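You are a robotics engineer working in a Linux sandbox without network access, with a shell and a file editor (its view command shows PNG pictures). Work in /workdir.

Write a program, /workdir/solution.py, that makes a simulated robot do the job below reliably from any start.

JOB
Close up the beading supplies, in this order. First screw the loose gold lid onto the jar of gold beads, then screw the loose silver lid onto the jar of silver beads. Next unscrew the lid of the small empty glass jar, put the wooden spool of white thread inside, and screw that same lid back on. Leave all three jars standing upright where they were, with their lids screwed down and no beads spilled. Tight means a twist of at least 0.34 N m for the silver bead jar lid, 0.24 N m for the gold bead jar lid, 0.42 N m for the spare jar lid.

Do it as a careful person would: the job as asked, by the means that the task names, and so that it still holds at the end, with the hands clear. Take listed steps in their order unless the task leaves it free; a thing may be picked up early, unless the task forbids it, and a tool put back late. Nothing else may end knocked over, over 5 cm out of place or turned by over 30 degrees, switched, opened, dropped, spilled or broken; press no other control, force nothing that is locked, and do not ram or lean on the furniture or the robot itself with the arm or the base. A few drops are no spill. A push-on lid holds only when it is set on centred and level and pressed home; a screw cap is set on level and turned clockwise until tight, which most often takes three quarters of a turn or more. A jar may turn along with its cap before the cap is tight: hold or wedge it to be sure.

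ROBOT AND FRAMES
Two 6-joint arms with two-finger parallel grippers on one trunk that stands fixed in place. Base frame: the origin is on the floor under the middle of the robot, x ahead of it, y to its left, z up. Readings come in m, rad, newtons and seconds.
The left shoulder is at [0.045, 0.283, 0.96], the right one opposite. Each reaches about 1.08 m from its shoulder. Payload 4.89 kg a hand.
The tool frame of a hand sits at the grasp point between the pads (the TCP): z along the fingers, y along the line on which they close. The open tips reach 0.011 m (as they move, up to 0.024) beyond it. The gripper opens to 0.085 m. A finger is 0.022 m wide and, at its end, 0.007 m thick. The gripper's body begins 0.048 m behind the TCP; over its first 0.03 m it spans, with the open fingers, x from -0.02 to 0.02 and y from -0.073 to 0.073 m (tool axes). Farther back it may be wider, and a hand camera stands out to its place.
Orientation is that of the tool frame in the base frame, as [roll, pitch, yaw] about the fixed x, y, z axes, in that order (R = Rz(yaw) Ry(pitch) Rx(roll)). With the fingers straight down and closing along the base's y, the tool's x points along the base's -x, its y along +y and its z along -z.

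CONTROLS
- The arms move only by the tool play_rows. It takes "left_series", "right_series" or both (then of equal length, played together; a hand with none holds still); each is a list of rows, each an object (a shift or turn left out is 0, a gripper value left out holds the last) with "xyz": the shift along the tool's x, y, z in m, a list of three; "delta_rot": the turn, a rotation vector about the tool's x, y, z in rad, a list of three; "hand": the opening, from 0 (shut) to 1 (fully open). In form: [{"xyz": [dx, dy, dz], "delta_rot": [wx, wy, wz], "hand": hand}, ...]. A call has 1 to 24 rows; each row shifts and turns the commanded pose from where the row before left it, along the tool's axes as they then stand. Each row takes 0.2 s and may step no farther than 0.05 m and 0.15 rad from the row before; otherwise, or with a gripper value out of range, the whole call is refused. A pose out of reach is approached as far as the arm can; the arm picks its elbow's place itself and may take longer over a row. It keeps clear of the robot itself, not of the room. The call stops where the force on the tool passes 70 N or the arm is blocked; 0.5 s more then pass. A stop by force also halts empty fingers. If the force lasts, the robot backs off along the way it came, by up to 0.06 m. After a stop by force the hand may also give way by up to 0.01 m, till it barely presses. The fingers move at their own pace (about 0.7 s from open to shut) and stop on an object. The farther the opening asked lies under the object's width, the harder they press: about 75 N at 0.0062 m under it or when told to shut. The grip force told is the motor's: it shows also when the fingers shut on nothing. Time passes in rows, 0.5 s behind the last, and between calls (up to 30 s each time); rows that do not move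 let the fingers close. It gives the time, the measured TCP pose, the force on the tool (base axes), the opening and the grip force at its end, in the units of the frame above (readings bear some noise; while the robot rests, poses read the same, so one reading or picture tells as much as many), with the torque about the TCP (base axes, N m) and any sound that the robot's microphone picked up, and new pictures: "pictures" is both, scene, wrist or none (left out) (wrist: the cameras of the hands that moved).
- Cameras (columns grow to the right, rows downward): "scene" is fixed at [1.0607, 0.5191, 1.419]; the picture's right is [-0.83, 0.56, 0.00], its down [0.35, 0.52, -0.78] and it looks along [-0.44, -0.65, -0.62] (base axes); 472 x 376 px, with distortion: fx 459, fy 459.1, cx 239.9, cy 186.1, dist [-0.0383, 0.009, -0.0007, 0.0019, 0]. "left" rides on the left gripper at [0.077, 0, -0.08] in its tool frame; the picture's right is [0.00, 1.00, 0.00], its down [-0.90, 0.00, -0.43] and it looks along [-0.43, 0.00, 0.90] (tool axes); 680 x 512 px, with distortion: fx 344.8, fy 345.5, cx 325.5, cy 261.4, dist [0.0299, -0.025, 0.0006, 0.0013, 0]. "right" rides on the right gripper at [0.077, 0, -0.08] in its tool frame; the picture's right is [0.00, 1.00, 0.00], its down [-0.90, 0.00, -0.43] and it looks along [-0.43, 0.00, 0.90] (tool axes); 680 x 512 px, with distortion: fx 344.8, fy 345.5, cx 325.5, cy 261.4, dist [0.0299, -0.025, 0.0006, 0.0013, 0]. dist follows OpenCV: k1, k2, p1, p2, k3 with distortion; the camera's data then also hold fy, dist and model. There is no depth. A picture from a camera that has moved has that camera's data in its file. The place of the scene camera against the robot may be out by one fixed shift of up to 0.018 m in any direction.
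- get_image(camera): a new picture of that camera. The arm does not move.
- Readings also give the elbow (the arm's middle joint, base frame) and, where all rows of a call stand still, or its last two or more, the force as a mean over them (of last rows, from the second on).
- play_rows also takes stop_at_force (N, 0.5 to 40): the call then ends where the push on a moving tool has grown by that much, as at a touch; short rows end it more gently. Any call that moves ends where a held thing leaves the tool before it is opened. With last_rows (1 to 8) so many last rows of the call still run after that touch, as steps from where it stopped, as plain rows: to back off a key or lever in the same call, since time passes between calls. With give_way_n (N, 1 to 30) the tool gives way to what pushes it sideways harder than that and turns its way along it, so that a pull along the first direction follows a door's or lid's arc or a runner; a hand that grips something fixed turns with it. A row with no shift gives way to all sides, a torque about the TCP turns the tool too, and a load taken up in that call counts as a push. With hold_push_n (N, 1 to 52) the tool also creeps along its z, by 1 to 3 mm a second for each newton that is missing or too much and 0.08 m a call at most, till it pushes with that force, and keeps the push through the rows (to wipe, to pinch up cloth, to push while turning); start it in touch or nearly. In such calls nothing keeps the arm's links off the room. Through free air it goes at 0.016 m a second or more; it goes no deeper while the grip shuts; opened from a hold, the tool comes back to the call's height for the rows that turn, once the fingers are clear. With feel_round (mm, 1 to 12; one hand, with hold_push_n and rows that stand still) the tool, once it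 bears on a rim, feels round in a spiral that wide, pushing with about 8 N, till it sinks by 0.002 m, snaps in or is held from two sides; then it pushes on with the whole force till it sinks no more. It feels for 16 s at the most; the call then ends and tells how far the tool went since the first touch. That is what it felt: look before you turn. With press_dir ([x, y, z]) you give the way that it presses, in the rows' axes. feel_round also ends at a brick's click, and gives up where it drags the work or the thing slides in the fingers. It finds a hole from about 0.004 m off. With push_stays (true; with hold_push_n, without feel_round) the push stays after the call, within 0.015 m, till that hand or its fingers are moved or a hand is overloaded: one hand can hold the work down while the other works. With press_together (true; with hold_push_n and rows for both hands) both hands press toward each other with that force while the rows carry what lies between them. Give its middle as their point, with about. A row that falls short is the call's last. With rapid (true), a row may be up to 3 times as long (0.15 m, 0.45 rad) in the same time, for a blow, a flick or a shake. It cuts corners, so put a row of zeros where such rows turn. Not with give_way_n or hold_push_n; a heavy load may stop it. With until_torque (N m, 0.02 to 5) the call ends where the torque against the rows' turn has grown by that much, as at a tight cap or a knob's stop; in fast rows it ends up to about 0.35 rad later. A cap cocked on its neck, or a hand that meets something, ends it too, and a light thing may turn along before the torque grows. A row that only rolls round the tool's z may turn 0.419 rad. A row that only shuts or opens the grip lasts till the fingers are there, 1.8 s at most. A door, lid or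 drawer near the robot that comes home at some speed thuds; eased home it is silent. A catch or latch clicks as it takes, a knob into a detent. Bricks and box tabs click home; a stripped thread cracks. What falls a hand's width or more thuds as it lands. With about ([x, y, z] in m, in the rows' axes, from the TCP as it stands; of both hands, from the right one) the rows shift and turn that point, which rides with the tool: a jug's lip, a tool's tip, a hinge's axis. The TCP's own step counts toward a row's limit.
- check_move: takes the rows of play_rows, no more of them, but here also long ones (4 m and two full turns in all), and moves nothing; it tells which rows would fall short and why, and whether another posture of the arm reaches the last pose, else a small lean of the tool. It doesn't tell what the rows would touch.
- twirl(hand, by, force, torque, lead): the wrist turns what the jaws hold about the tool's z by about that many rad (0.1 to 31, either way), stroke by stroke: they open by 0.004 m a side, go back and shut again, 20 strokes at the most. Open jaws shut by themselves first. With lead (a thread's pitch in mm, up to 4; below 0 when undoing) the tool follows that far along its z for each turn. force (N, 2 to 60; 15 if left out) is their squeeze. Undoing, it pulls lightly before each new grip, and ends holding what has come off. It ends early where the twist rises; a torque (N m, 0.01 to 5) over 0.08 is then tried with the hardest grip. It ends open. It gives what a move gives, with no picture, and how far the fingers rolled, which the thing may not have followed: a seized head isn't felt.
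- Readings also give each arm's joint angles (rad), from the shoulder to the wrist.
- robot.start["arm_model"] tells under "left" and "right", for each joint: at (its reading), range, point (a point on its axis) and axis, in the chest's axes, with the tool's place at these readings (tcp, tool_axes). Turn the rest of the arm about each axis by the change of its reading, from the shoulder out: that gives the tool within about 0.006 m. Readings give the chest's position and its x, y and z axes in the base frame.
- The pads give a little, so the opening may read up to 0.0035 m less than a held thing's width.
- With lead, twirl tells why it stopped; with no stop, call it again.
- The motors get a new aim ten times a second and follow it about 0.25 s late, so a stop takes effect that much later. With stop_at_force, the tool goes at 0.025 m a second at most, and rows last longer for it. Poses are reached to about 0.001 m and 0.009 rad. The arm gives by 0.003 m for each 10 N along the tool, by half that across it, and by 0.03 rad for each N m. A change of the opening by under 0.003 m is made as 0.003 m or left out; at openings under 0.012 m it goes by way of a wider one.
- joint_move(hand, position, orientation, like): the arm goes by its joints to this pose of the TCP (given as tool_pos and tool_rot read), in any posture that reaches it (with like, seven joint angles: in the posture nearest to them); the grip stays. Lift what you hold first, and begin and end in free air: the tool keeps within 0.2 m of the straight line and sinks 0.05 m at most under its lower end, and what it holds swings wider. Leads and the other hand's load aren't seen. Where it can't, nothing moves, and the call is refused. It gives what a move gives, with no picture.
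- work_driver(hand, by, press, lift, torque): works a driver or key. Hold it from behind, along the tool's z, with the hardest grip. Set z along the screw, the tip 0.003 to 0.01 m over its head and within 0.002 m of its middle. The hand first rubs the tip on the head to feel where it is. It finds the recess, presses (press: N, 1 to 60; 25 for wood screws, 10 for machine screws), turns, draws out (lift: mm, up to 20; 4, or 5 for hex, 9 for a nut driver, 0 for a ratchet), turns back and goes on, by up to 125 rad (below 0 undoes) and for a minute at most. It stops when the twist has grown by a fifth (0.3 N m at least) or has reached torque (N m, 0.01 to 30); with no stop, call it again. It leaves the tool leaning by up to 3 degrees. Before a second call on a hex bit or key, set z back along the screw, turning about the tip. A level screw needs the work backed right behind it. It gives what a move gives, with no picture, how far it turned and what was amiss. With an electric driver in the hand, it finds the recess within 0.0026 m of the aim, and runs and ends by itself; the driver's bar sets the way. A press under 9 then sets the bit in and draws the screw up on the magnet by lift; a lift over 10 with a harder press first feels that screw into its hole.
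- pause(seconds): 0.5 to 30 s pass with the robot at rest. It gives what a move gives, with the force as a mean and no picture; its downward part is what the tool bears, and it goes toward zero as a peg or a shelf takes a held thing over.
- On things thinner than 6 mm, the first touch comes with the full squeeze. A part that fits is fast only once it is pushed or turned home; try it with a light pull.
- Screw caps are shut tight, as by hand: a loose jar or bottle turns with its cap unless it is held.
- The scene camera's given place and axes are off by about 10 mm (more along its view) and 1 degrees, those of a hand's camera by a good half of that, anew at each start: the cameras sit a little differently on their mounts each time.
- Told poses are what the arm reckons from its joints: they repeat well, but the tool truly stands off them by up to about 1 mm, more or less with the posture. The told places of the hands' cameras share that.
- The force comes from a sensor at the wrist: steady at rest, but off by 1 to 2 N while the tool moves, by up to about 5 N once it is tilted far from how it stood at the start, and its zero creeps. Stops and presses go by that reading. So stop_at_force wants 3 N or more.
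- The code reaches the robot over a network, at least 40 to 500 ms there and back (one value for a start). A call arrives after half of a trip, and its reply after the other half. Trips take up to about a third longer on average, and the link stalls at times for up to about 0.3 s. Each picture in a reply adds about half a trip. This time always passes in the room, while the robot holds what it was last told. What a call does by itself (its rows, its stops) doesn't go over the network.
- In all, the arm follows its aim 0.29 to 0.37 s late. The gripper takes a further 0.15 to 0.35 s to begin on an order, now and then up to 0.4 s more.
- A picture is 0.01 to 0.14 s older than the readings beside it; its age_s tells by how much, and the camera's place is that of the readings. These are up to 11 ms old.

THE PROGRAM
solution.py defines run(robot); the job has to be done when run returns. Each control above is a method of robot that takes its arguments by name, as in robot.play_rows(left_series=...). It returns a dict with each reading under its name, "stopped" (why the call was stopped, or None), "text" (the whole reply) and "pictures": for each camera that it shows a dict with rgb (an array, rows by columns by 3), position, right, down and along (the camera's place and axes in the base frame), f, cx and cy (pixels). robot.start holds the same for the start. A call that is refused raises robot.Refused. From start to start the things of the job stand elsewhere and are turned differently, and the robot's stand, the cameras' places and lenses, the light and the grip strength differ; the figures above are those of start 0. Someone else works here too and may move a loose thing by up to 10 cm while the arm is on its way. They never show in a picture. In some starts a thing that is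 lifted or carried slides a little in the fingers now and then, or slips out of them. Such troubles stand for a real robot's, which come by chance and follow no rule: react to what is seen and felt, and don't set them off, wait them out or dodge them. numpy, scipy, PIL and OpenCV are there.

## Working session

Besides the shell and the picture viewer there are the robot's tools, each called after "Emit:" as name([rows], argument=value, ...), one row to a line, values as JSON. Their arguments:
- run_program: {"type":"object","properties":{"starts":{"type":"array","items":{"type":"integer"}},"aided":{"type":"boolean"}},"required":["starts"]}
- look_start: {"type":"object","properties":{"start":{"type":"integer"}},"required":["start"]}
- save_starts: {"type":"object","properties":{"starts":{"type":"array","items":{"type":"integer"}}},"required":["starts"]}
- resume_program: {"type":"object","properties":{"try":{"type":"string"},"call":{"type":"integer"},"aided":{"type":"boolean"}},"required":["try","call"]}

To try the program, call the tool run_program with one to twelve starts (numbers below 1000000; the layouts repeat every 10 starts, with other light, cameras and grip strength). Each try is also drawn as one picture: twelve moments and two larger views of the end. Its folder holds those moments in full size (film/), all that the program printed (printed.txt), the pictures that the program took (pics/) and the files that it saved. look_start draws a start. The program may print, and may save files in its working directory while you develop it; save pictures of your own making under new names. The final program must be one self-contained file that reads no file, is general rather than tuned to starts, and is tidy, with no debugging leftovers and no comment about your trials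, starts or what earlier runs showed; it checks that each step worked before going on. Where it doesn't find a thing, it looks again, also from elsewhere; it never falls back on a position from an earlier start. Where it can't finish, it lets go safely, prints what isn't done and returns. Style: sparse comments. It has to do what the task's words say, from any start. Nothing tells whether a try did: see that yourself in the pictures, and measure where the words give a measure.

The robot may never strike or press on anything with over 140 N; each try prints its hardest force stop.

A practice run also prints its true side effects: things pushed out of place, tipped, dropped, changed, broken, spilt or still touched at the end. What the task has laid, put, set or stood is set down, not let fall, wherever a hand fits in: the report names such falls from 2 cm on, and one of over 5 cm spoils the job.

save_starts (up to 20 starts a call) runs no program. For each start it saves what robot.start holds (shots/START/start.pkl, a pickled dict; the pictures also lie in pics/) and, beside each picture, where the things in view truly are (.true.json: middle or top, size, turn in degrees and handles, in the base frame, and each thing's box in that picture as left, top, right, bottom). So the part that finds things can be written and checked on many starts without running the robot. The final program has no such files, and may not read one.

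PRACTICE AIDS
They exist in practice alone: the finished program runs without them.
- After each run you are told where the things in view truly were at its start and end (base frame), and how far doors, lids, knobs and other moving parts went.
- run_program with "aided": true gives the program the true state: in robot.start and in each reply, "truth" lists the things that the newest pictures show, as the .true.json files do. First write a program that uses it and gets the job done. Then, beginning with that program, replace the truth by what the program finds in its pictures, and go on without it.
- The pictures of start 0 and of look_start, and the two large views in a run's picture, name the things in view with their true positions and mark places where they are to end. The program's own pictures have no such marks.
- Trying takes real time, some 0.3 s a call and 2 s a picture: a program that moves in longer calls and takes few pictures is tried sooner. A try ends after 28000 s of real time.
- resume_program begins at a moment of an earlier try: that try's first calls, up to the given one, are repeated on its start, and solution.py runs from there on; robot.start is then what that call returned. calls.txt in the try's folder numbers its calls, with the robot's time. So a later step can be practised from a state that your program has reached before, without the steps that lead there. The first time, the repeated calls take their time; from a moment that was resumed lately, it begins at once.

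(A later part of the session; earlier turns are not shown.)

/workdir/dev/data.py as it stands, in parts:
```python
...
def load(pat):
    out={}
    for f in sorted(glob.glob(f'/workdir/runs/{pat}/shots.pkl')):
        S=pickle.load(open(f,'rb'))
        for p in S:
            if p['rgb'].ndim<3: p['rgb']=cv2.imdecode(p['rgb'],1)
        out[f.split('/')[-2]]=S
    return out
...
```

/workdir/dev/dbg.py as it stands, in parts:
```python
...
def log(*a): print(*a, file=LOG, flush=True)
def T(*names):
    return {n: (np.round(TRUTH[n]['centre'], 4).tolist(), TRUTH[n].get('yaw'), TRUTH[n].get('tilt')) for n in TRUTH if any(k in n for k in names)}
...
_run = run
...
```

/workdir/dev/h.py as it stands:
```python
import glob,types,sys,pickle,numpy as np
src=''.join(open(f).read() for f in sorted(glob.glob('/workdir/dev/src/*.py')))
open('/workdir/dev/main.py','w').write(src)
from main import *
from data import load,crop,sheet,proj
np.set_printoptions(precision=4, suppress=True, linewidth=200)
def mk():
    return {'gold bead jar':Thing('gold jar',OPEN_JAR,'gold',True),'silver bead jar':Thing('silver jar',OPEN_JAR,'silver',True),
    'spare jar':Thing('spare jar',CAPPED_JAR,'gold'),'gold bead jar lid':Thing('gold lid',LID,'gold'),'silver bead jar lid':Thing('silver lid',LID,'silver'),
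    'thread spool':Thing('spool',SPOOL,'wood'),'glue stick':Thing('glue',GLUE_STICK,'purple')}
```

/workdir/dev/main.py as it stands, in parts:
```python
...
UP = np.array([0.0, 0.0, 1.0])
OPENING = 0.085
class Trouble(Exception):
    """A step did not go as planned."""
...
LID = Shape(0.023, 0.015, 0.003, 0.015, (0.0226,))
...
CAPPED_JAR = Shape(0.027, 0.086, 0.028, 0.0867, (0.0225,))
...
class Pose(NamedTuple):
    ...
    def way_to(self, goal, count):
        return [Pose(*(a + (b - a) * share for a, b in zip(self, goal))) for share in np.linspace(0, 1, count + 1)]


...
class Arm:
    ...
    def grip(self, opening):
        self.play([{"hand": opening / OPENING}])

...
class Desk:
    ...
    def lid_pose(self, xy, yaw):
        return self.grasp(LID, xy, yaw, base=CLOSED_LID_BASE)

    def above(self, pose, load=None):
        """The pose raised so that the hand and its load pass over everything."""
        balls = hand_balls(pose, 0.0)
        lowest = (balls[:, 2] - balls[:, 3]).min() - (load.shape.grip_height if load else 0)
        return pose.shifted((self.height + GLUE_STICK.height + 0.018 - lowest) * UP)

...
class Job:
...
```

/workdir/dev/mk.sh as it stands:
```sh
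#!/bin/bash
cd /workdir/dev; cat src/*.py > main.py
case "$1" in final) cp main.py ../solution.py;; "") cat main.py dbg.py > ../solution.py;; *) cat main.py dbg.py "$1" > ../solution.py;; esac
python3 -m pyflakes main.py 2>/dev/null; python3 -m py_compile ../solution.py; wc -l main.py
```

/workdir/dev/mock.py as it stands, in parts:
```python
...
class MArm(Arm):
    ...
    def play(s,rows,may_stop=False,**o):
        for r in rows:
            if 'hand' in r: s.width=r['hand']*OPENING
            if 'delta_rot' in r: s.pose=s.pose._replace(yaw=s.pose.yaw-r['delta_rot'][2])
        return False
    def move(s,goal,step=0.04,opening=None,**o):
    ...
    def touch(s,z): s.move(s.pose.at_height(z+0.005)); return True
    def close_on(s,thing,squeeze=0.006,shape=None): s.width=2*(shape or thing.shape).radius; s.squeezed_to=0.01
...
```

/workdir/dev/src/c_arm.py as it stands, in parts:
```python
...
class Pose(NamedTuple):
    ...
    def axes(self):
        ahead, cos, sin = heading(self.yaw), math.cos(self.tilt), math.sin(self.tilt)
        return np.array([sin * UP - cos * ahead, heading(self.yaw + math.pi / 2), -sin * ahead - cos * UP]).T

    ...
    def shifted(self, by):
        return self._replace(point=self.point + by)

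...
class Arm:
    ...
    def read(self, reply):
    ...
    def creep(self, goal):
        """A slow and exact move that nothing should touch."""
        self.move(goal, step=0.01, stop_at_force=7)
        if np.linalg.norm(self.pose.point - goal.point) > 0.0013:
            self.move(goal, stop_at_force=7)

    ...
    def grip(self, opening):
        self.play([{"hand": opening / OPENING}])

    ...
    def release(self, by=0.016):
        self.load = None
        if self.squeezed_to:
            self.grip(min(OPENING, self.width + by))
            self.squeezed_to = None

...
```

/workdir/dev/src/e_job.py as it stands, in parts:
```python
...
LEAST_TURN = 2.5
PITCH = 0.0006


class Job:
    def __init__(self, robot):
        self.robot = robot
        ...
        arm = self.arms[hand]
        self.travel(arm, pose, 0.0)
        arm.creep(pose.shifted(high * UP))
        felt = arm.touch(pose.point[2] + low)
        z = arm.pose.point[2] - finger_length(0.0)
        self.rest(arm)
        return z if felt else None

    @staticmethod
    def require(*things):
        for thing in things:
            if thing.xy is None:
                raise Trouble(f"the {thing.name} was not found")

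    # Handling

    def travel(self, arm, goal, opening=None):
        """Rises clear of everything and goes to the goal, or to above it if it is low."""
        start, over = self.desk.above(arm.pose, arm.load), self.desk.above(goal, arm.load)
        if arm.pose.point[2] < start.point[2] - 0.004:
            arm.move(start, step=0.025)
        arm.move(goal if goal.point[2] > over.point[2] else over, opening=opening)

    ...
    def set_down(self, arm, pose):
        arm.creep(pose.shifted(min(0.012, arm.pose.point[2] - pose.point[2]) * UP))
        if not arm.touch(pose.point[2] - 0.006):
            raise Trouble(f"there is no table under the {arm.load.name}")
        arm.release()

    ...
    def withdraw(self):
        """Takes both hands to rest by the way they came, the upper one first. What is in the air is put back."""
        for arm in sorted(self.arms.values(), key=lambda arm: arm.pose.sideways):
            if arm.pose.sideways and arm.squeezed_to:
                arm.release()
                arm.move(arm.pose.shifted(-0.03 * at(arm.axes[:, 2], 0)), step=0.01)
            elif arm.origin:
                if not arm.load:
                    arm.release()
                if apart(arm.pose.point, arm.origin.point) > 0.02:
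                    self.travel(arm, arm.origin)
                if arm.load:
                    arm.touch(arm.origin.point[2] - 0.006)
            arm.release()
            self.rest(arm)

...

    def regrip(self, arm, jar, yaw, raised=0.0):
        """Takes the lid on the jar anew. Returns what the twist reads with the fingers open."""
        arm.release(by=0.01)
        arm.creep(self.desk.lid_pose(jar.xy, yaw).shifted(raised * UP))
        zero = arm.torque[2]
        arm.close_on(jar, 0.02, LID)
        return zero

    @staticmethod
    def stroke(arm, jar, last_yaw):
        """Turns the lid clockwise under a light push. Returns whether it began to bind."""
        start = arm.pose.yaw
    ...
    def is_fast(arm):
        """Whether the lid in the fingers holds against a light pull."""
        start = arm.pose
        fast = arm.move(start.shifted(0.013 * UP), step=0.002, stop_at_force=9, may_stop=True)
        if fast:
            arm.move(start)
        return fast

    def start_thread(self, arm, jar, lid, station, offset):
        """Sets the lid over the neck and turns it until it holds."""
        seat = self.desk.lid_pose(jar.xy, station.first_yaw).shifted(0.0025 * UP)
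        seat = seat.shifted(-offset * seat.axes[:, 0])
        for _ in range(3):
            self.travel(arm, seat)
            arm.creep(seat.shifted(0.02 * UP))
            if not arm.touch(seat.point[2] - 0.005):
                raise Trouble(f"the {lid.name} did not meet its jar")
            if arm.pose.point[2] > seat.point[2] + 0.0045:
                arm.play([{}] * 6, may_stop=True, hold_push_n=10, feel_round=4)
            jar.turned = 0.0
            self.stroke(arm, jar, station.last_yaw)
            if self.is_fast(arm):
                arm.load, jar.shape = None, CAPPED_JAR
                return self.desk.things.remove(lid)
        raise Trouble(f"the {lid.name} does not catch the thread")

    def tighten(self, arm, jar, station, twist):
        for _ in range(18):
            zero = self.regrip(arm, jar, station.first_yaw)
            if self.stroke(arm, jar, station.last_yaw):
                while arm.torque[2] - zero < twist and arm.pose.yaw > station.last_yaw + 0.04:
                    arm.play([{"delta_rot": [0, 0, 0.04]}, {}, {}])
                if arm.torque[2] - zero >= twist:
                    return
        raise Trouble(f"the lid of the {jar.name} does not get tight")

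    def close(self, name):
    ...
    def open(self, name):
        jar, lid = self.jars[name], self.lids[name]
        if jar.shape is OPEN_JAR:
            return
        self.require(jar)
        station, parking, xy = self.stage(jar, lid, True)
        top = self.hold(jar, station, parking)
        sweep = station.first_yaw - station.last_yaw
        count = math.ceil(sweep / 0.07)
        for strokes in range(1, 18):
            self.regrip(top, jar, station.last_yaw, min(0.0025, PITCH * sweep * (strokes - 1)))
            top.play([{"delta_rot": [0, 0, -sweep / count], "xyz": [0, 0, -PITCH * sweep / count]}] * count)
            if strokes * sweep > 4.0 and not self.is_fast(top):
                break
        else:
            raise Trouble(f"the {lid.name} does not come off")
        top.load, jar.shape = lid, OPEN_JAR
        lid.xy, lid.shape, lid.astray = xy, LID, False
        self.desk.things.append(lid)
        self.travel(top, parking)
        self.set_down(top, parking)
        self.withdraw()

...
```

```bash
cd /workdir/runs/011_start52 && sed -n '/>tighten/,/>withdraw/p' log.txt | head -24 | cut -c1-160;  cd ../011_start51; awk '/>start_thread/{n++} n==2' log.txt | head -36 | cut -c1-160; cd ../011_start57; awk '/>start_thread/{n++} n==1' log.txt | head -30 | cut -c1-160
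```

```text
>tighten ['right', 'jar of gold beads', '', '']
   #76 175s/375 r play1 [] p=[ 0.7    -0.0481  0.8485] yaw=1.85 F=[0.1, 0.1, 0.4] Mz=0.02 w=0.0553  
   #77 178s/381 r play11 [7] p=[ 0.7003 -0.0481  0.8478] yaw=-3.05 F=[-0.1, -0.1, 1.0] Mz=0.02 w=0.0553  
   #78 180s/384 r play1 [] p=[ 0.7003 -0.0484  0.8481] yaw=-3.04 F=[-0.5, -1.9, 1.6] Mz=0.03 w=0.0452  
   #79 184s/394 r play18 [6, 0.14] p=[ 0.7002 -0.0481  0.8463] yaw=1.84 F=[-0.5, -3.6, 5.6] Mz=0.05 w=0.0452  
   #80 185s/396 r play1 [] p=[ 0.6998 -0.0481  0.8439] yaw=1.84 F=[0.0, 0.1, 0.6] Mz=0.01 w=0.0553  
   #81 188s/401 r play11 [7] p=[ 0.6998 -0.0482  0.8475] yaw=-3.04 F=[0.0, 0.5, 1.3] Mz=0.01 w=0.0553  
   #82 190s/404 r play1 [] p=[ 0.7    -0.0484  0.8476] yaw=-3.04 F=[0.0, -0.9, 1.3] Mz=0.02 w=0.0455  
   #83 195s/415 r play18 [6, 0.14] p=[ 0.7003 -0.048   0.8457] yaw=1.84 F=[-0.8, -2.1, 6.8] Mz=0.08 w=0.0455  
   #84 196s/417 r play1 [] p=[ 0.6999 -0.0478  0.8436] yaw=1.84 F=[-0.6, 0.6, 0.3] Mz=0.02 w=0.056  
   #85 199s/422 r play11 [7] p=[ 0.6999 -0.048   0.8471] yaw=-3.04 F=[-0.5, -0.5, 0.4] Mz=0.0 w=0.056  
   #86 201s/424 r play1 [] p=[ 0.6999 -0.0483  0.8472] yaw=-3.04 F=[-0.6, -1.8, 0.9] Mz=0.01 w=0.0455  
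   #87 202s/426 r play18 [6, 0.14] p=[ 0.6998 -0.0482  0.8461] yaw=3.10 F=[0.6, -0.8, 1.1] Mz=-0.17 w=0.0455 stopped in row 4 (right hand): the torque grew by t
   #88 203s/427 r play3 [] p=[ 0.6998 -0.0483  0.8458] yaw=3.07 F=[-0.3, -0.7, 0.0] Mz=0.18 w=0.0455  
   #89 205s/430 r play3 [] p=[ 0.6998 -0.0483  0.8457] yaw=3.04 F=[-0.3, -0.5, 0.3] Mz=0.24 w=0.0455  
   #90 206s/432 r play3 [] p=[ 0.6998 -0.0483  0.8457] yaw=3.00 F=[-0.7, -0.3, 0.8] Mz=0.27 w=0.0455  
   #91 208s/435 r play3 [] p=[ 0.6997 -0.0483  0.8456] yaw=2.96 F=[-0.3, 0.6, 1.0] Mz=0.31 w=0.0455  
   #92 209s/437 r play3 [] p=[ 0.6997 -0.0484  0.8456] yaw=2.92 F=[0.2, 0.1, 0.9] Mz=0.33 w=0.0455  
   #93 210s/439 r play3 [] p=[ 0.6997 -0.0483  0.8456] yaw=2.88 F=[0.4, -0.4, 1.1] Mz=0.38 w=0.0455  
   #94 212s/441 r play3 [] p=[ 0.6997 -0.0483  0.8456] yaw=2.84 F=[-0.1, -0.5, 0.7] Mz=0.41 w=0.0455  
   turned 4.333982888169837
>withdraw []
>tighten ['right', 'jar of silver beads', '', '']
   #144 314s/588 r play1 [] p=[ 0.7144 -0.3415  0.8483] yaw=1.44 F=[-0.6, -0.1, 0.4] Mz=0.02 w=0.0553  
>start_thread ['right', 'jar of silver beads', 'silver lid', '', '']
   #157 377s/682 r play5 [] p=[ 0.7491 -0.2967  0.8945] yaw=2.79 F=[1.2, 0.1, -0.1] Mz=-0.04 w=0.0452  
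   #158 378s/686 r play4 [] p=[ 0.7759 -0.1734  0.8946] yaw=3.11 F=[0.8, -0.1, 0.4] Mz=0.01 w=0.0452  
   #159 380s/690 r play3 [7] p=[ 0.7758 -0.1737  0.8698] yaw=3.10 F=[1.0, -0.2, 0.5] Mz=0.01 w=0.0452  
   #160 383s/696 r play14 [3.5] p=[ 0.776  -0.1737  0.857 ] yaw=3.10 F=[0.7, -0.5, 0.8] Mz=0.02 w=0.0452 stopped in row 9 (right hand): FORCE; the  
   #161 391s/718 r play6 [10, 4] p=[ 0.7767 -0.1699  0.8487] yaw=3.10 F=[1.0, -0.1, 1.7] Mz=-0.03 w=0.0452 stopped in row 6 (right hand): it sank and bears agai
   #162 396s/731 r play14 [6, 0.14] p=[ 0.777  -0.1699  0.8481] yaw=2.05 F=[-0.9, -0.8, 6.2] Mz=0.03 w=0.0452  
   #163 398s/736 r play7 [9] p=[ 0.7766 -0.1703  0.8519] yaw=2.05 F=[0.8, -0.9, -2.0] Mz=-0.04 w=0.0452 stopped in row 7 (right hand): FORCE; the  
   #164 399s/739 r play1 [] p=[ 0.7775 -0.17    0.8496] yaw=2.05 F=[-0.9, -2.2, 5.1] Mz=0.0 w=0.0452  
>tighten ['right', 'jar of silver beads', '', '']
   #165 400s/743 r play1 [] p=[ 0.7775 -0.17    0.8478] yaw=2.05 F=[0.7, -0.5, -0.1] Mz=0.0 w=0.0553  
   #166 403s/748 r play8 [7] p=[ 0.7753 -0.1731  0.8467] yaw=3.10 F=[1.4, -0.4, 0.0] Mz=-0.01 w=0.0553  
   #167 405s/752 r play1 [] p=[ 0.7754 -0.1717  0.8471] yaw=3.10 F=[0.7, 2.8, 0.8] Mz=0.01 w=0.0449  
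   #168 408s/763 r play14 [6, 0.14] p=[ 0.7756 -0.1713  0.8439] yaw=2.05 F=[0.5, 4.7, 5.4] Mz=0.05 w=0.0449  
   #169 410s/766 r play1 [] p=[ 0.7756 -0.1733  0.8403] yaw=2.04 F=[1.1, -0.1, 0.5] Mz=-0.01 w=0.0547  
   #170 412s/771 r play8 [7] p=[ 0.7757 -0.1734  0.8459] yaw=3.11 F=[1.0, 0.1, -0.6] Mz=-0.02 w=0.0547  
   #171 414s/775 r play1 [] p=[ 0.7754 -0.1719  0.8463] yaw=3.11 F=[0.6, 3.5, 0.5] Mz=-0.01 w=0.0456  
   #172 418s/786 r play14 [6, 0.14] p=[ 0.7753 -0.1716  0.8428] yaw=2.05 F=[0.4, 4.1, 6.8] Mz=0.04 w=0.0456  
   #173 420s/789 r play1 [] p=[ 0.7755 -0.173   0.8396] yaw=2.04 F=[1.1, 0.1, -0.6] Mz=0.0 w=0.0559  
   #174 422s/795 r play8 [7] p=[ 0.7756 -0.1739  0.8458] yaw=3.10 F=[0.8, -0.2, -0.6] Mz=-0.01 w=0.0559  
   #175 425s/799 r play1 [] p=[ 0.7754 -0.1722  0.8466] yaw=3.10 F=[0.5, 4.0, 0.8] Mz=0.01 w=0.0452  
   #176 428s/808 r play14 [6, 0.14] p=[ 0.7757 -0.1719  0.8434] yaw=2.05 F=[0.0, 5.4, 6.6] Mz=0.08 w=0.0452  
   #177 430s/811 r play1 [] p=[ 0.7756 -0.1746  0.8403] yaw=2.04 F=[0.9, -0.2, -0.3] Mz=-0.01 w=0.0559  
   #178 432s/816 r play8 [7] p=[ 0.776  -0.1736  0.846 ] yaw=3.11 F=[0.4, -0.5, -0.3] Mz=-0.02 w=0.0559  
   #179 434s/819 r play1 [] p=[ 0.7754 -0.1718  0.8463] yaw=3.11 F=[0.2, 2.2, 0.8] Mz=0.01 w=0.0452  
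   #180 436s/823 r play14 [6, 0.14] p=[ 0.7749 -0.1718  0.8455] yaw=3.01 F=[0.7, 0.4, -0.4] Mz=-0.24 w=0.0452 stopped in row 3 (right hand): the torque grew by 
   #181 437s/827 r play3 [] p=[ 0.775  -0.1718  0.8452] yaw=2.98 F=[0.5, -0.7, -0.1] Mz=0.23 w=0.0452  
   #182 439s/830 r play3 [] p=[ 0.775  -0.1718  0.8452] yaw=2.95 F=[0.1, 0.1, -0.1] Mz=0.27 w=0.0452  
   #183 440s/834 r play3 [] p=[ 0.775  -0.1718  0.8452] yaw=2.91 F=[0.6, -0.3, 0.0] Mz=0.32 w=0.0452  
   #184 442s/837 r play3 [] p=[ 0.775  -0.1718  0.8451] yaw=2.87 F=[0.7, -0.3, -0.2] Mz=0.37 w=0.0452  
   #185 443s/840 r play3 [] p=[ 0.775  -0.1718  0.8451] yaw=2.83 F=[0.9, -1.0, -0.5] Mz=0.43 w=0.0452  
   #186 445s/844 r play3 [] p=[ 0.775  -0.1718  0.8451] yaw=2.79 F=[1.2, -1.1, -0.3] Mz=0.52 w=0.0452  
   #187 446s/847 r play3 [] p=[ 0.775  -0.1717  0.8451] yaw=2.76 F=[0.9, -0.6, -0.4] Mz=0.53 w=0.0452  
   #188 448s/851 r play3 [] p=[ 0.775  -0.1717  0.845 ] yaw=2.72 F=[1.0, -1.2, -0.4] Mz=0.59 w=0.0452  
   turned 4.333240930684769
>withdraw []
>start_thread ['right', 'jar of gold beads', 'gold lid', '', '']
   #83 213s/383 r play5 [] p=[ 0.6777 -0.14    0.8942] yaw=0.60 F=[-0.1, -0.2, -0.2] Mz=0.02 w=0.0451  
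   #84 218s/394 r play19 [] p=[ 0.8377 -0.1157  0.8946] yaw=-3.13 F=[-0.3, -0.2, -0.3] Mz=0.01 w=0.0451  
   #85 220s/398 r play3 [7] p=[ 0.8372 -0.1139  0.8685] yaw=-3.12 F=[0.1, -0.4, 0.2] Mz=0.0 w=0.0451  
   #86 223s/402 r play13 [3.5] p=[ 0.8368 -0.1142  0.8569] yaw=-3.12 F=[-0.2, -0.5, -0.5] Mz=0.02 w=0.0451 stopped in row 9 (right hand): FORCE; the  
   #87 241s/442 r play6 [10, 4] p=[ 0.8393 -0.1118  0.8488] yaw=-3.13 F=[-8.5, -8.9, 9.6] Mz=0.04 w=0.0451  ['the right tool went since the first touch: [0.0023
   #88 245s/453 r play16 [6, 0.14] p=[ 0.8399 -0.1109  0.8482] yaw=1.95 F=[-5.3, -6.5, 6.2] Mz=0.05 w=0.0451  
   #89 247s/458 r play7 [9] p=[ 0.8399 -0.1103  0.8498] yaw=1.95 F=[-1.3, -3.0, 0.1] Mz=0.03 w=0.0451 stopped in row 6 (right hand): FORCE; the  
   #90 249s/462 r play1 [] p=[ 0.8398 -0.1103  0.8493] yaw=1.94 F=[-0.4, -3.1, 1.2] Mz=0.06 w=0.0451  
>tighten ['right', 'jar of gold beads', '', '']
   #91 250s/465 r play1 [] p=[ 0.8411 -0.1096  0.8486] yaw=1.94 F=[-0.2, -0.6, 0.4] Mz=0.01 w=0.0552  
   #92 254s/471 r play10 [7] p=[ 0.8376 -0.114   0.8456] yaw=-3.12 F=[0.0, -0.6, 0.0] Mz=0.02 w=0.0552  
   #93 255s/474 r play1 [] p=[ 0.8374 -0.1133  0.8459] yaw=-3.12 F=[0.4, 2.2, 0.5] Mz=0.03 w=0.0456  
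   #94 259s/486 r play16 [6, 0.14] p=[ 0.8375 -0.1126  0.8438] yaw=1.94 F=[2.8, 5.1, 4.7] Mz=0.08 w=0.0456  
   #95 261s/489 r play1 [] p=[ 0.8366 -0.1143  0.8404] yaw=1.95 F=[-0.1, -0.8, -0.5] Mz=0.01 w=0.0561  
   #96 264s/496 r play10 [7] p=[ 0.8377 -0.1148  0.8453] yaw=-3.12 F=[0.1, -0.8, -0.6] Mz=0.02 w=0.0561  
   #97 266s/500 r play1 [] p=[ 0.8378 -0.1138  0.8461] yaw=-3.12 F=[-0.5, 2.1, 0.5] Mz=0.01 w=0.0451  
   #98 270s/511 r play16 [6, 0.14] p=[ 0.8383 -0.1128  0.8437] yaw=1.95 F=[0.2, 4.1, 5.8] Mz=0.05 w=0.0451  
   #99 272s/515 r play1 [] p=[ 0.8387 -0.115   0.8409] yaw=1.94 F=[0.1, -0.6, 0.2] Mz=0.01 w=0.0548  
   #100 275s/521 r play10 [7] p=[ 0.8369 -0.1142  0.8452] yaw=-3.12 F=[0.0, -0.5, -0.6] Mz=0.0 w=0.0548  
   #101 276s/525 r play1 [] p=[ 0.8372 -0.1137  0.8455] yaw=-3.12 F=[-1.1, 2.1, 0.3] Mz=0.01 w=0.0447  
   #102 279s/534 r play16 [6, 0.14] p=[ 0.8376 -0.1128  0.8436] yaw=2.48 F=[0.0, 0.0, 0.4] Mz=-0.18 w=0.0447 stopped in row 11 (right hand): the torque grew by 
   #103 281s/538 r play3 [] p=[ 0.8376 -0.1127  0.8436] yaw=2.45 F=[0.5, -0.4, 0.2] Mz=0.22 w=0.0447  
   #104 283s/541 r play3 [] p=[ 0.8376 -0.1127  0.8436] yaw=2.42 F=[-0.1, -0.9, 0.4] Mz=0.24 w=0.0447  
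   #105 284s/544 r play3 [] p=[ 0.8376 -0.1126  0.8435] yaw=2.38 F=[0.1, -0.2, 0.0] Mz=0.3 w=0.0447  
   #106 286s/548 r play3 [] p=[ 0.8377 -0.1126  0.8435] yaw=2.34 F=[0.4, -0.2, -0.1] Mz=0.33 w=0.0447  
   #107 287s/552 r play3 [] p=[ 0.8377 -0.1125  0.8435] yaw=2.30 F=[0.2, -0.3, 0.1] Mz=0.37 w=0.0447  
   #108 289s/556 r play3 [] p=[ 0.8378 -0.1124  0.8435] yaw=2.26 F=[0.6, -0.6, -0.6] Mz=0.41 w=0.0447  
   turned 4.3260455191768035
>withdraw []
```

```bash
cd /workdir/dev && cp -r src src_v2 && python3 - <<'E'
import re
p='src/e_job.py'; s=open(p).read()
old=s[s.index("    def regrip(self"):s.index("    @staticmethod\n    def stroke")]
new='''    def regrip(self, arm, jar, yaw, raised=0.0):
        """Takes the lid on the jar anew, centred on where it was felt. Returns what the twist reads when free."""
        if arm.squeezed_to:
            jar.xy = arm.pose.point[:2] + GIVE * np.array(arm.force[:2])
            arm.release(by=0.01)
        arm.creep(self.desk.lid_pose(jar.xy, yaw).shifted(raised * UP))
        zero = arm.torque[2]
        arm.close_on(jar, 0.02, LID)
        return zero

'''
s=s.replace(old,new)
old=s[s.index("    def start_thread(self"):s.index("    def tighten(self")]
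new='''    def start_thread(self, arm, jar, lid, station, offset):
        """Sets the lid over the neck and turns it until it holds. A new grip levels a lid that does not catch."""
        seat = self.desk.lid_pose(jar.xy, station.first_yaw).shifted(LOOSE_RISE * UP)
        seat = seat.shifted(-offset * seat.axes[:, 0])
        on_rim, lowest = seat.point[2] + 0.0045, seat.point[2] - SLIDE
        self.travel(arm, seat)
        arm.creep(seat.shifted(0.02 * UP))
        if not arm.touch(lowest):
            raise Trouble(f"the {lid.name} did not meet its jar")
        for feeling in ({}, {"feel_round": 4}):
            if arm.pose.point[2] > on_rim:
                arm.play([{}] * 7, may_stop=True, hold_push_n=8, **feeling)
        if arm.pose.point[2] > on_rim:
            raise Trouble(f"the {lid.name} does not go over the neck")
        arm.load, jar.shape, lid.astray = None, CAPPED_JAR, True
        self.desk.things.remove(lid)
        for retry in range(3):
            if retry:
                self.regrip(arm, jar, station.first_yaw, LOOSE_RISE)
            jar.turned = 0.0
            self.stroke(arm, jar, station.last_yaw)
            if self.is_fast(arm):
                lid.astray = False
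                return
            arm.touch(lowest)
        raise Trouble(f"the {lid.name} does not catch the thread")

'''
s=s.replace(old,new)
s=s.replace("PITCH = 0.0006\n","PITCH = 0.0006\nLOOSE_RISE = 0.0025\nSLIDE = 0.01\nGIVE = 0.0002\n")
s=s.replace("min(0.0025, PITCH","min(LOOSE_RISE, PITCH")
s=s.replace("arm.touch(pose.point[2] - 0.006)","arm.touch(pose.point[2] - SLIDE)").replace("arm.touch(arm.origin.point[2] - 0.006)","arm.touch(arm.origin.point[2] - SLIDE)")
open(p,'w').write(s)
p='src/c_arm.py'; s=open(p).read()
s=s.replace('''        self.play([{"hand": opening / OPENING}])''','''        self.play([{"hand": opening / OPENING}, {}, {}])''')
open(p,'w').write(s)
E
cat x1.py | head -60; cat sm.py; cat mock.py
```

```text
def experiment(robot):
    job = Job(robot); desk = job.desk
    job.attempt(job.get_bearings)
    def tr():
        robot.get_image(camera='scene'); log('TRUTH', T('lid', 'spool'))
    for n in ('gold', 'silver'):
        try: job.turn_over(job.lids[n])
        except Trouble as e: print(n, e); job.recover()
        tr()
    def lay():
        sp = job.spool
        def plan(xy):
            best = None
            for hand, yaw in product(SIDE, YAWS):
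                lie = desk.grasp(LYING_SPOOL, xy, yaw, TIP_TILTS[0]); up = desk.tipped(lie, xy, 0.014, 0.021)
                r = min(desk.grasp_room(hand, sp, up), desk.room(hand, up.way_to(lie, 4) + [desk.above(lie)], 0.046, sp))
                if r > 0.012 and (best is None or r > best[0]): best = r, hand, up, lie
            return best
        if not plan(sp.xy): job.bring(sp, plan)
        _, hand, up, lie = plan(sp.xy); arm = job.arms[hand]
        job.travel(arm, up, 0.046); arm.creep(up); arm.grip(0.02); arm.gripping = True; log('WIDTH', arm.width)
        arm.move(up.shifted(0.028 * UP)); arm.move(lie.shifted(0.028 * UP)); arm.creep(lie.shifted(0.01 * UP)); arm.touch(lie.point[2] - 0.005); arm.release()
        job.travel(arm, Pose(at(sp.xy, 0.9), 0.0), 0.046); NOW['in'] = 'lying'; arm.look()
        job.travel(arm, Pose(at(sp.xy, 0.9), 1.2)); arm.look(); job.rest(arm)
    try: lay()
    except Trouble as e: print('spool', e); job.withdraw()
    tr(); desk.things.remove(job.spool); sp = job.spool
    job.survey(); desk.things.append(sp); sp.watched = False
    job.survey = lambda: None
    try:
        job.right_lid(job.lids['silver'])
    except Trouble as e: print('right', e); job.withdraw()
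    tr()
import sys,glob,re
for d in sorted(glob.glob('/workdir/runs/'+sys.argv[1]+'*')):
    L=open(d+'/log.txt').read().split('\n'); out=[]
    for i,l in enumerate(L):
        if l.startswith('   turned'):
            m=re.search(r'Mz=(\S+)',L[i-1]); out.append(f"turn {float(l.split()[1]):.1f} Mz {m.group(1)}")
        if '[10, 4]' in l: out.append('feel')
        if l.startswith('   holds'): out.append(l.strip())
        if l.startswith('!') and not L[i-1].startswith('!'): out.append(l[:70])
    print(d.split('/')[-1],'|'.join(out),L[-2][:200].replace('real','r')[:12], re.findall(r'real (\d+).*cpu (\d+).*rss (\d+)',L[-2]))
"""Kinematic dry run of the planner on given / random layouts."""
from h import *
import main, sys, time
class FakeRobot:
    class Refused(Exception): pass
    start=None
class MArm(Arm):
    def __init__(s,job,hand):
        s.job=job; s.hand=hand; s.mount=np.zeros(6); s.load=s.origin=s.squeezed_to=None
        s.pose=Pose(np.array([0.59,0.23*SIDE[hand],1.05])); s.width=0.085; s.torque=[0,0,0]
    axes=property(lambda s:s.pose.axes)
    def play(s,rows,may_stop=False,**o):
        for r in rows:
            if 'hand' in r: s.width=r['hand']*OPENING
            if 'delta_rot' in r: s.pose=s.pose._replace(yaw=s.pose.yaw-r['delta_rot'][2])
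        return False
    def move(s,goal,step=0.04,opening=None,**o):
        if opening is not None: s.width=opening
        job=s.job; other=job.arms[OTHER[s.hand]]; ob=arm_balls(other.hand,other.pose,other.width)
        for p in s.pose.way_to(goal,max(2,int(np.linalg.norm(goal.point-s.pose.point)/0.015),int(abs(goal.yaw-s.pose.yaw)/0.2)))[1:]:
            b=arm_balls(s.hand,p,s.width)
            if b is None: job.notes.add(f'reach:{job.ctx[-1]}'); job.bad.append((s.hand,p)); continue
            near=[t for t in job.desk.standing() if t is s.load or t in job.focus]
            g=job.desk.room_for(b,*near)
            if g<0: job.bad.append(('hit',s.hand,p))
            if g<0: job.notes.add(f'hit:{job.ctx[-1]}:{g:.3f}'[:-1])
            if ob is not None and (g:=gap(b,ob))<0: job.bad.append(('arms',s.hand,p,other.pose)); job.notes.add(f'arms:{job.ctx[-1]}:{g:.3f}'[:-1])
        s.pose=goal; return False
    def touch(s,z): s.move(s.pose.at_height(z+0.005)); return True
    def close_on(s,thing,squeeze=0.006,shape=None): s.width=2*(shape or thing.shape).radius; s.squeezed_to=0.01
    def swing(s,goal): s.pose=goal
    def look(s): return None
def _mark(s,views):
    P=np.array([t.xy for t in s.standing()]); s.spots=[np.array(xy) for xy in product(np.arange(P[:,0].max()-0.005,min(P[:,0].min(),P[2,0]-0.075)-0.005,-0.02),np.arange(-0.6,0.61,0.02))]
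Desk.mark_out=_mark
class MJob(Job):
    def __init__(s,lay):
        main.Arm=lambda robot,hand: MArm(s,hand)
        Job.__init__(s,FakeRobot()); s.notes=set(); s.bad=[]; s.ctx=['']; s.focus=[]; s.acts=[]
        for t,n in zip(s.desk.things,('gold bead jar','silver bead jar','spare jar','thread spool','gold bead jar lid','silver bead jar lid','glue stick')): t.xy=np.array(lay[n])
    def locate(s): pass
    def sight(s,a,t): pass
    def holds_spool(s,jar):
        h,p=s.desk.peering(jar); s.travel(s.arms[h],p,OPENING); s.rest(s.arms[h]); return s.spool.astray and s.inside
    inside=True
    def calibrate(s,arm):
        main.fit_mount=lambda views,things,*a:(np.zeros(6),[(None,t) for t in things]); s.views=[]; Job.calibrate(s,arm)
    def is_fast(s,arm): return arm.load is not None
    def tighten(s,arm,jar,st,tw): s.regrip(arm,jar,st.first_yaw); arm.move(arm.pose._replace(yaw=st.last_yaw)); jar.turned=5
    def probe(s,xy,*a):
        r=Job.probe(s,xy,*a); return r and 0.75
    def carry(s,t,goal,plan):
        s.acts.append(f"{t.name.replace('jar of ','').replace(' ','_')}:{apart(t.xy,goal)*100:.0f}/{plan.lift*1000:.0f}"+(f'/t{plan.pick.tilt}' if plan.pick.tilt else '')); Job.carry(s,t,goal,plan)
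def ctx(name):
    f=getattr(MJob,name)
    def g(s,*a,**k):
        s.ctx.append(name); old=s.focus
        s.focus=old+[x for x in a if isinstance(x,Thing)]+([s.jars[a[0]],s.lids[a[0]]] if name in('close','open') else [])
        try: return f(s,*a,**k)
        finally: s.ctx.pop(); s.focus=old
    setattr(MJob,name,g)
for n in ('survey','calibrate','probe','carry','hold','withdraw','close','open','lower_spool','holds_spool','turn_over','take','start_thread'): ctx(n)
def dry(lay):
    j=MJob(lay); J=j.jars
    try:
        j.get_bearings()
        for n in ('gold','silver'): j.close(n); j.put_back(J[n])
        j.open('spare'); j.stow_spool(); j.close('spare'); j.put_back(J['spare']); r='ok'
    except Trouble as e: r='FAIL '+str(e)
    return r,j
def random_layout(rng):
    L=pickle.load(open('layouts.pkl','rb')); base=L[rng.integers(10)]
    d=np.array([rng.choice([0,0,rng.uniform(-0.06,0.01)]),rng.uniform(-0.03,0.03)])
    lay={n:base[n]+d for n in ('spare jar','glue stick','gold bead jar lid','silver bead jar lid')}
    x0,y0=lay['spare jar']
    for n in ('gold bead jar','silver bead jar','thread spool'):
        while True:
            xy=np.array([rng.uniform(0.69,min(0.9,x0+0.13)),y0+(rng.uniform(-0.52,-0.08) if 'jar' in n else rng.uniform(-0.25,0.12))])
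            if all(apart(xy,o)>(0.075 if 'jar' in n else 0.06) for o in lay.values()): lay[n]=xy; break
    return lay
if __name__=='__main__':
    L=pickle.load(open('layouts.pkl','rb'))
    for k in range(int(sys.argv[1]),int(sys.argv[2])):
        lay=L[k] if k<10 else random_layout(np.random.default_rng(k))
        t=time.time(); r,j=dry(lay); print(k,r,f'{time.time()-t:.0f}s',' '.join(j.acts),sorted(j.notes),flush=True)
```

```bash
cd /workdir/runs && ls | tr '\n' ' '; grep -l -i "slipped\|left the tool" */log.txt */printed.txt */calls.txt 2>/dev/null; for f in $(grep -l -i "slipped\|left the tool" */log.txt); do echo == $f; grep -i -m1 -B5 -A3 "slipped\|left the tool" $f | cut -c1-260; done; ls 011_start51
```

```text
002_start0 003_start0 004_start0 005_start0 006_start0 007_start21 007_start22 007_start23 007_start24 007_start25 007_start26 007_start27 007_start28 008_start0 009_start0 010_start41 010_start43 010_start44 010_start47 011_start51 011_start52 011_start53 011_start54 011_start55 011_start56 011_start57 011_start58 011_start59 011_start60 007_start26/printed.txt
calls.txt
film
film.png
log.txt
pics
printed.txt
shots.pkl
solution.py
```

```bash
cd /workdir/runs && cat 007_start26/printed.txt; grep -n '^!' -B8 007_start26/log.txt | cut -c1-220 | head -60; cat 011_start5*/printed.txt | sort | uniq -c
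```

```text
SLIP silver bead jar lid 2 [-0.0005  0.0006  0.0168] [0.003  0.0067 0.1521] {'name': 'silver bead jar lid', 'centre': [0.747, -0.477, 0.758], 'size': [0.046, 0.046, 0.015], 'yaw': -24.0, 'tilt': 178, 'foot_top_z': [0.75, 0.767]} stopped in row 4 (right hand): the held thing left the tool; the commanded pose is now the measured one
               t=59.9 p=[ 0.7503 -0.4824  0.9101] yaw=-0.000 F=[0.0, -0.2, -0.5] M=[0.06, -0.01, 0.01] w=0.04 ff=0.0 q7=-0.281 []
after {'name': 'silver bead jar lid', 'centre': [0.747, -0.477, 0.757], 'size': [0.046, 0.046, 0.015], 'yaw': -21.0, 'tilt': 180, 'foot_top_z': [0.75, 0.765]}
      9 All three jars are closed.
      1 Looking again: the gold lid did not meet its jar.
      1 Looking again: the gold lid does not catch the thread.
      1 Looking again: the jar of silver beads seems to have been moved.
      1 Looking again: the silver lid does not catch the thread.
      1 Looking again: the spool is not where it was.grep: 007_start26/log.txt: No such file or directory
```

```bash
cd /workdir/dev && cat > x2.py <<'E'


# test only: lets each small thing go once in mid-air, to exercise the recovery
def experiment(robot):
    rng = np.random.default_rng(int(np.asarray(robot.start['pictures']['scene']['rgb'], np.int64).sum()) % 100000)
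    todo = {'gold lid', 'spool'} if rng.random() < 0.34 else {'silver lid', 'spool'} if rng.random() < 0.5 else {"spare jar's lid", 'spool'}
    log('DROPS', todo)
    travel = Job.travel
    def dropping(self, arm, goal, opening=None):
        if arm.load and arm.load.name in todo:
            todo.remove(arm.load.name)
            start, over = self.desk.above(arm.pose, arm.load), self.desk.above(goal, arm.load)
            share = rng.choice([0.0, rng.uniform(0, 1)])
            if arm.pose.point[2] < start.point[2] - 0.004: arm.move(start, step=0.025)
            if share: arm.move(arm.pose.way_to(over, 20)[int(share * 20 + 0.5)])
            log('DROP', arm.load.name, share); print('DROP', arm.load.name, round(share, 2))
            ahead = {'xyz': [float(x) for x in rng.uniform(-0.012, 0.012, 2)] + [0]}
            robot.play_rows(**{f'{arm.hand}_series': [dict(ahead, hand=(arm.width + 0.01) / OPENING), ahead, ahead, ahead]})
            robot.get_image(camera='scene'); log('TRUTH', T('lid', 'spool'))
            arm.grip(arm.squeezed_to)
        travel(self, arm, goal, opening)
    Job.travel = dropping
    _run(robot)
E
./mk.sh x2.py; python3 mock.py 0 10
```

```text
1208 main.pyTraceback (most recent call last):
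  File "/workdir/dev/mock.py", line 85, in <module>
    t=time.time(); r,j=dry(lay); print(k,r,f'{time.time()-t:.0f}s',' '.join(j.acts),sorted(j.notes),flush=True)
                       ~~~^^^^^
  File "/workdir/dev/mock.py", line 67, in dry
    for n in ('gold','silver'): j.close(n); j.put_back(J[n])
                                ~~~~~~~^^^
  File "/workdir/dev/mock.py", line 59, in g
    try: return f(s,*a,**k)
                ~^^^^^^^^^^
  File "/workdir/dev/main.py", line 1096, in close
    self.start_thread(top, jar, lid, station, offset)
    ~~~~~~~~~~~~~~~~~^^^^^^^^^^^^^^^^^^^^^^^^^^^^^^^^
  File "/workdir/dev/mock.py", line 59, in g
    try: return f(s,*a,**k)
                ~^^^^^^^^^^
  File "/workdir/dev/main.py", line 1064, in start_thread
    self.regrip(arm, jar, station.first_yaw, LOOSE_RISE)
    ~~~~~~~~~~~^^^^^^^^^^^^^^^^^^^^^^^^^^^^^^^^^^^^^^^^^
  File "/workdir/dev/main.py", line 1020, in regrip
    jar.xy = arm.pose.point[:2] + GIVE * np.array(arm.force[:2])
                                                  ^^^^^^^^^
AttributeError: 'MArm' object has no attribute 'force'
```

```bash
cd /workdir/dev && sed -i 's/s.torque=\[0,0,0\]/s.torque=s.force=[0,0,0]/; s/def is_fast(s,arm): return arm.load is not None/def is_fast(s,arm): return s.ctx[-1]=="start_thread"/; s/def touch(s,z): s.move(s.pose.at_height(z+0.005))/def touch(s,z): s.move(s.pose.at_height(z+0.009))/' mock.py && python3 mock.py 0 10
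```

```text
0 ok 3s silver_beads:11/6 silver_beads:11/6 []
1 ok 4s gold_beads:3/6/t-0.35 gold_beads:3/6/t-0.35 []
2 ok 6s silver_beads:15/25 silver_beads:15/6 spool:5/6 []
3 ok 3s gold_lid:11/6 []
4 ok 12s gold_lid:15/6 []
5 ok 6s silver_beads:5/6 silver_lid:5/6 silver_beads:5/6 []
6 ok 5s gold_beads:13/6 gold_beads:13/6 silver_beads:12/6 silver_beads:12/6 []
7 ok 7s gold_lid:9/6 []
8 ok 3s gold_beads:14/6/t0.35 gold_beads:14/6/t0.35 []
9 ok 1s  []
```

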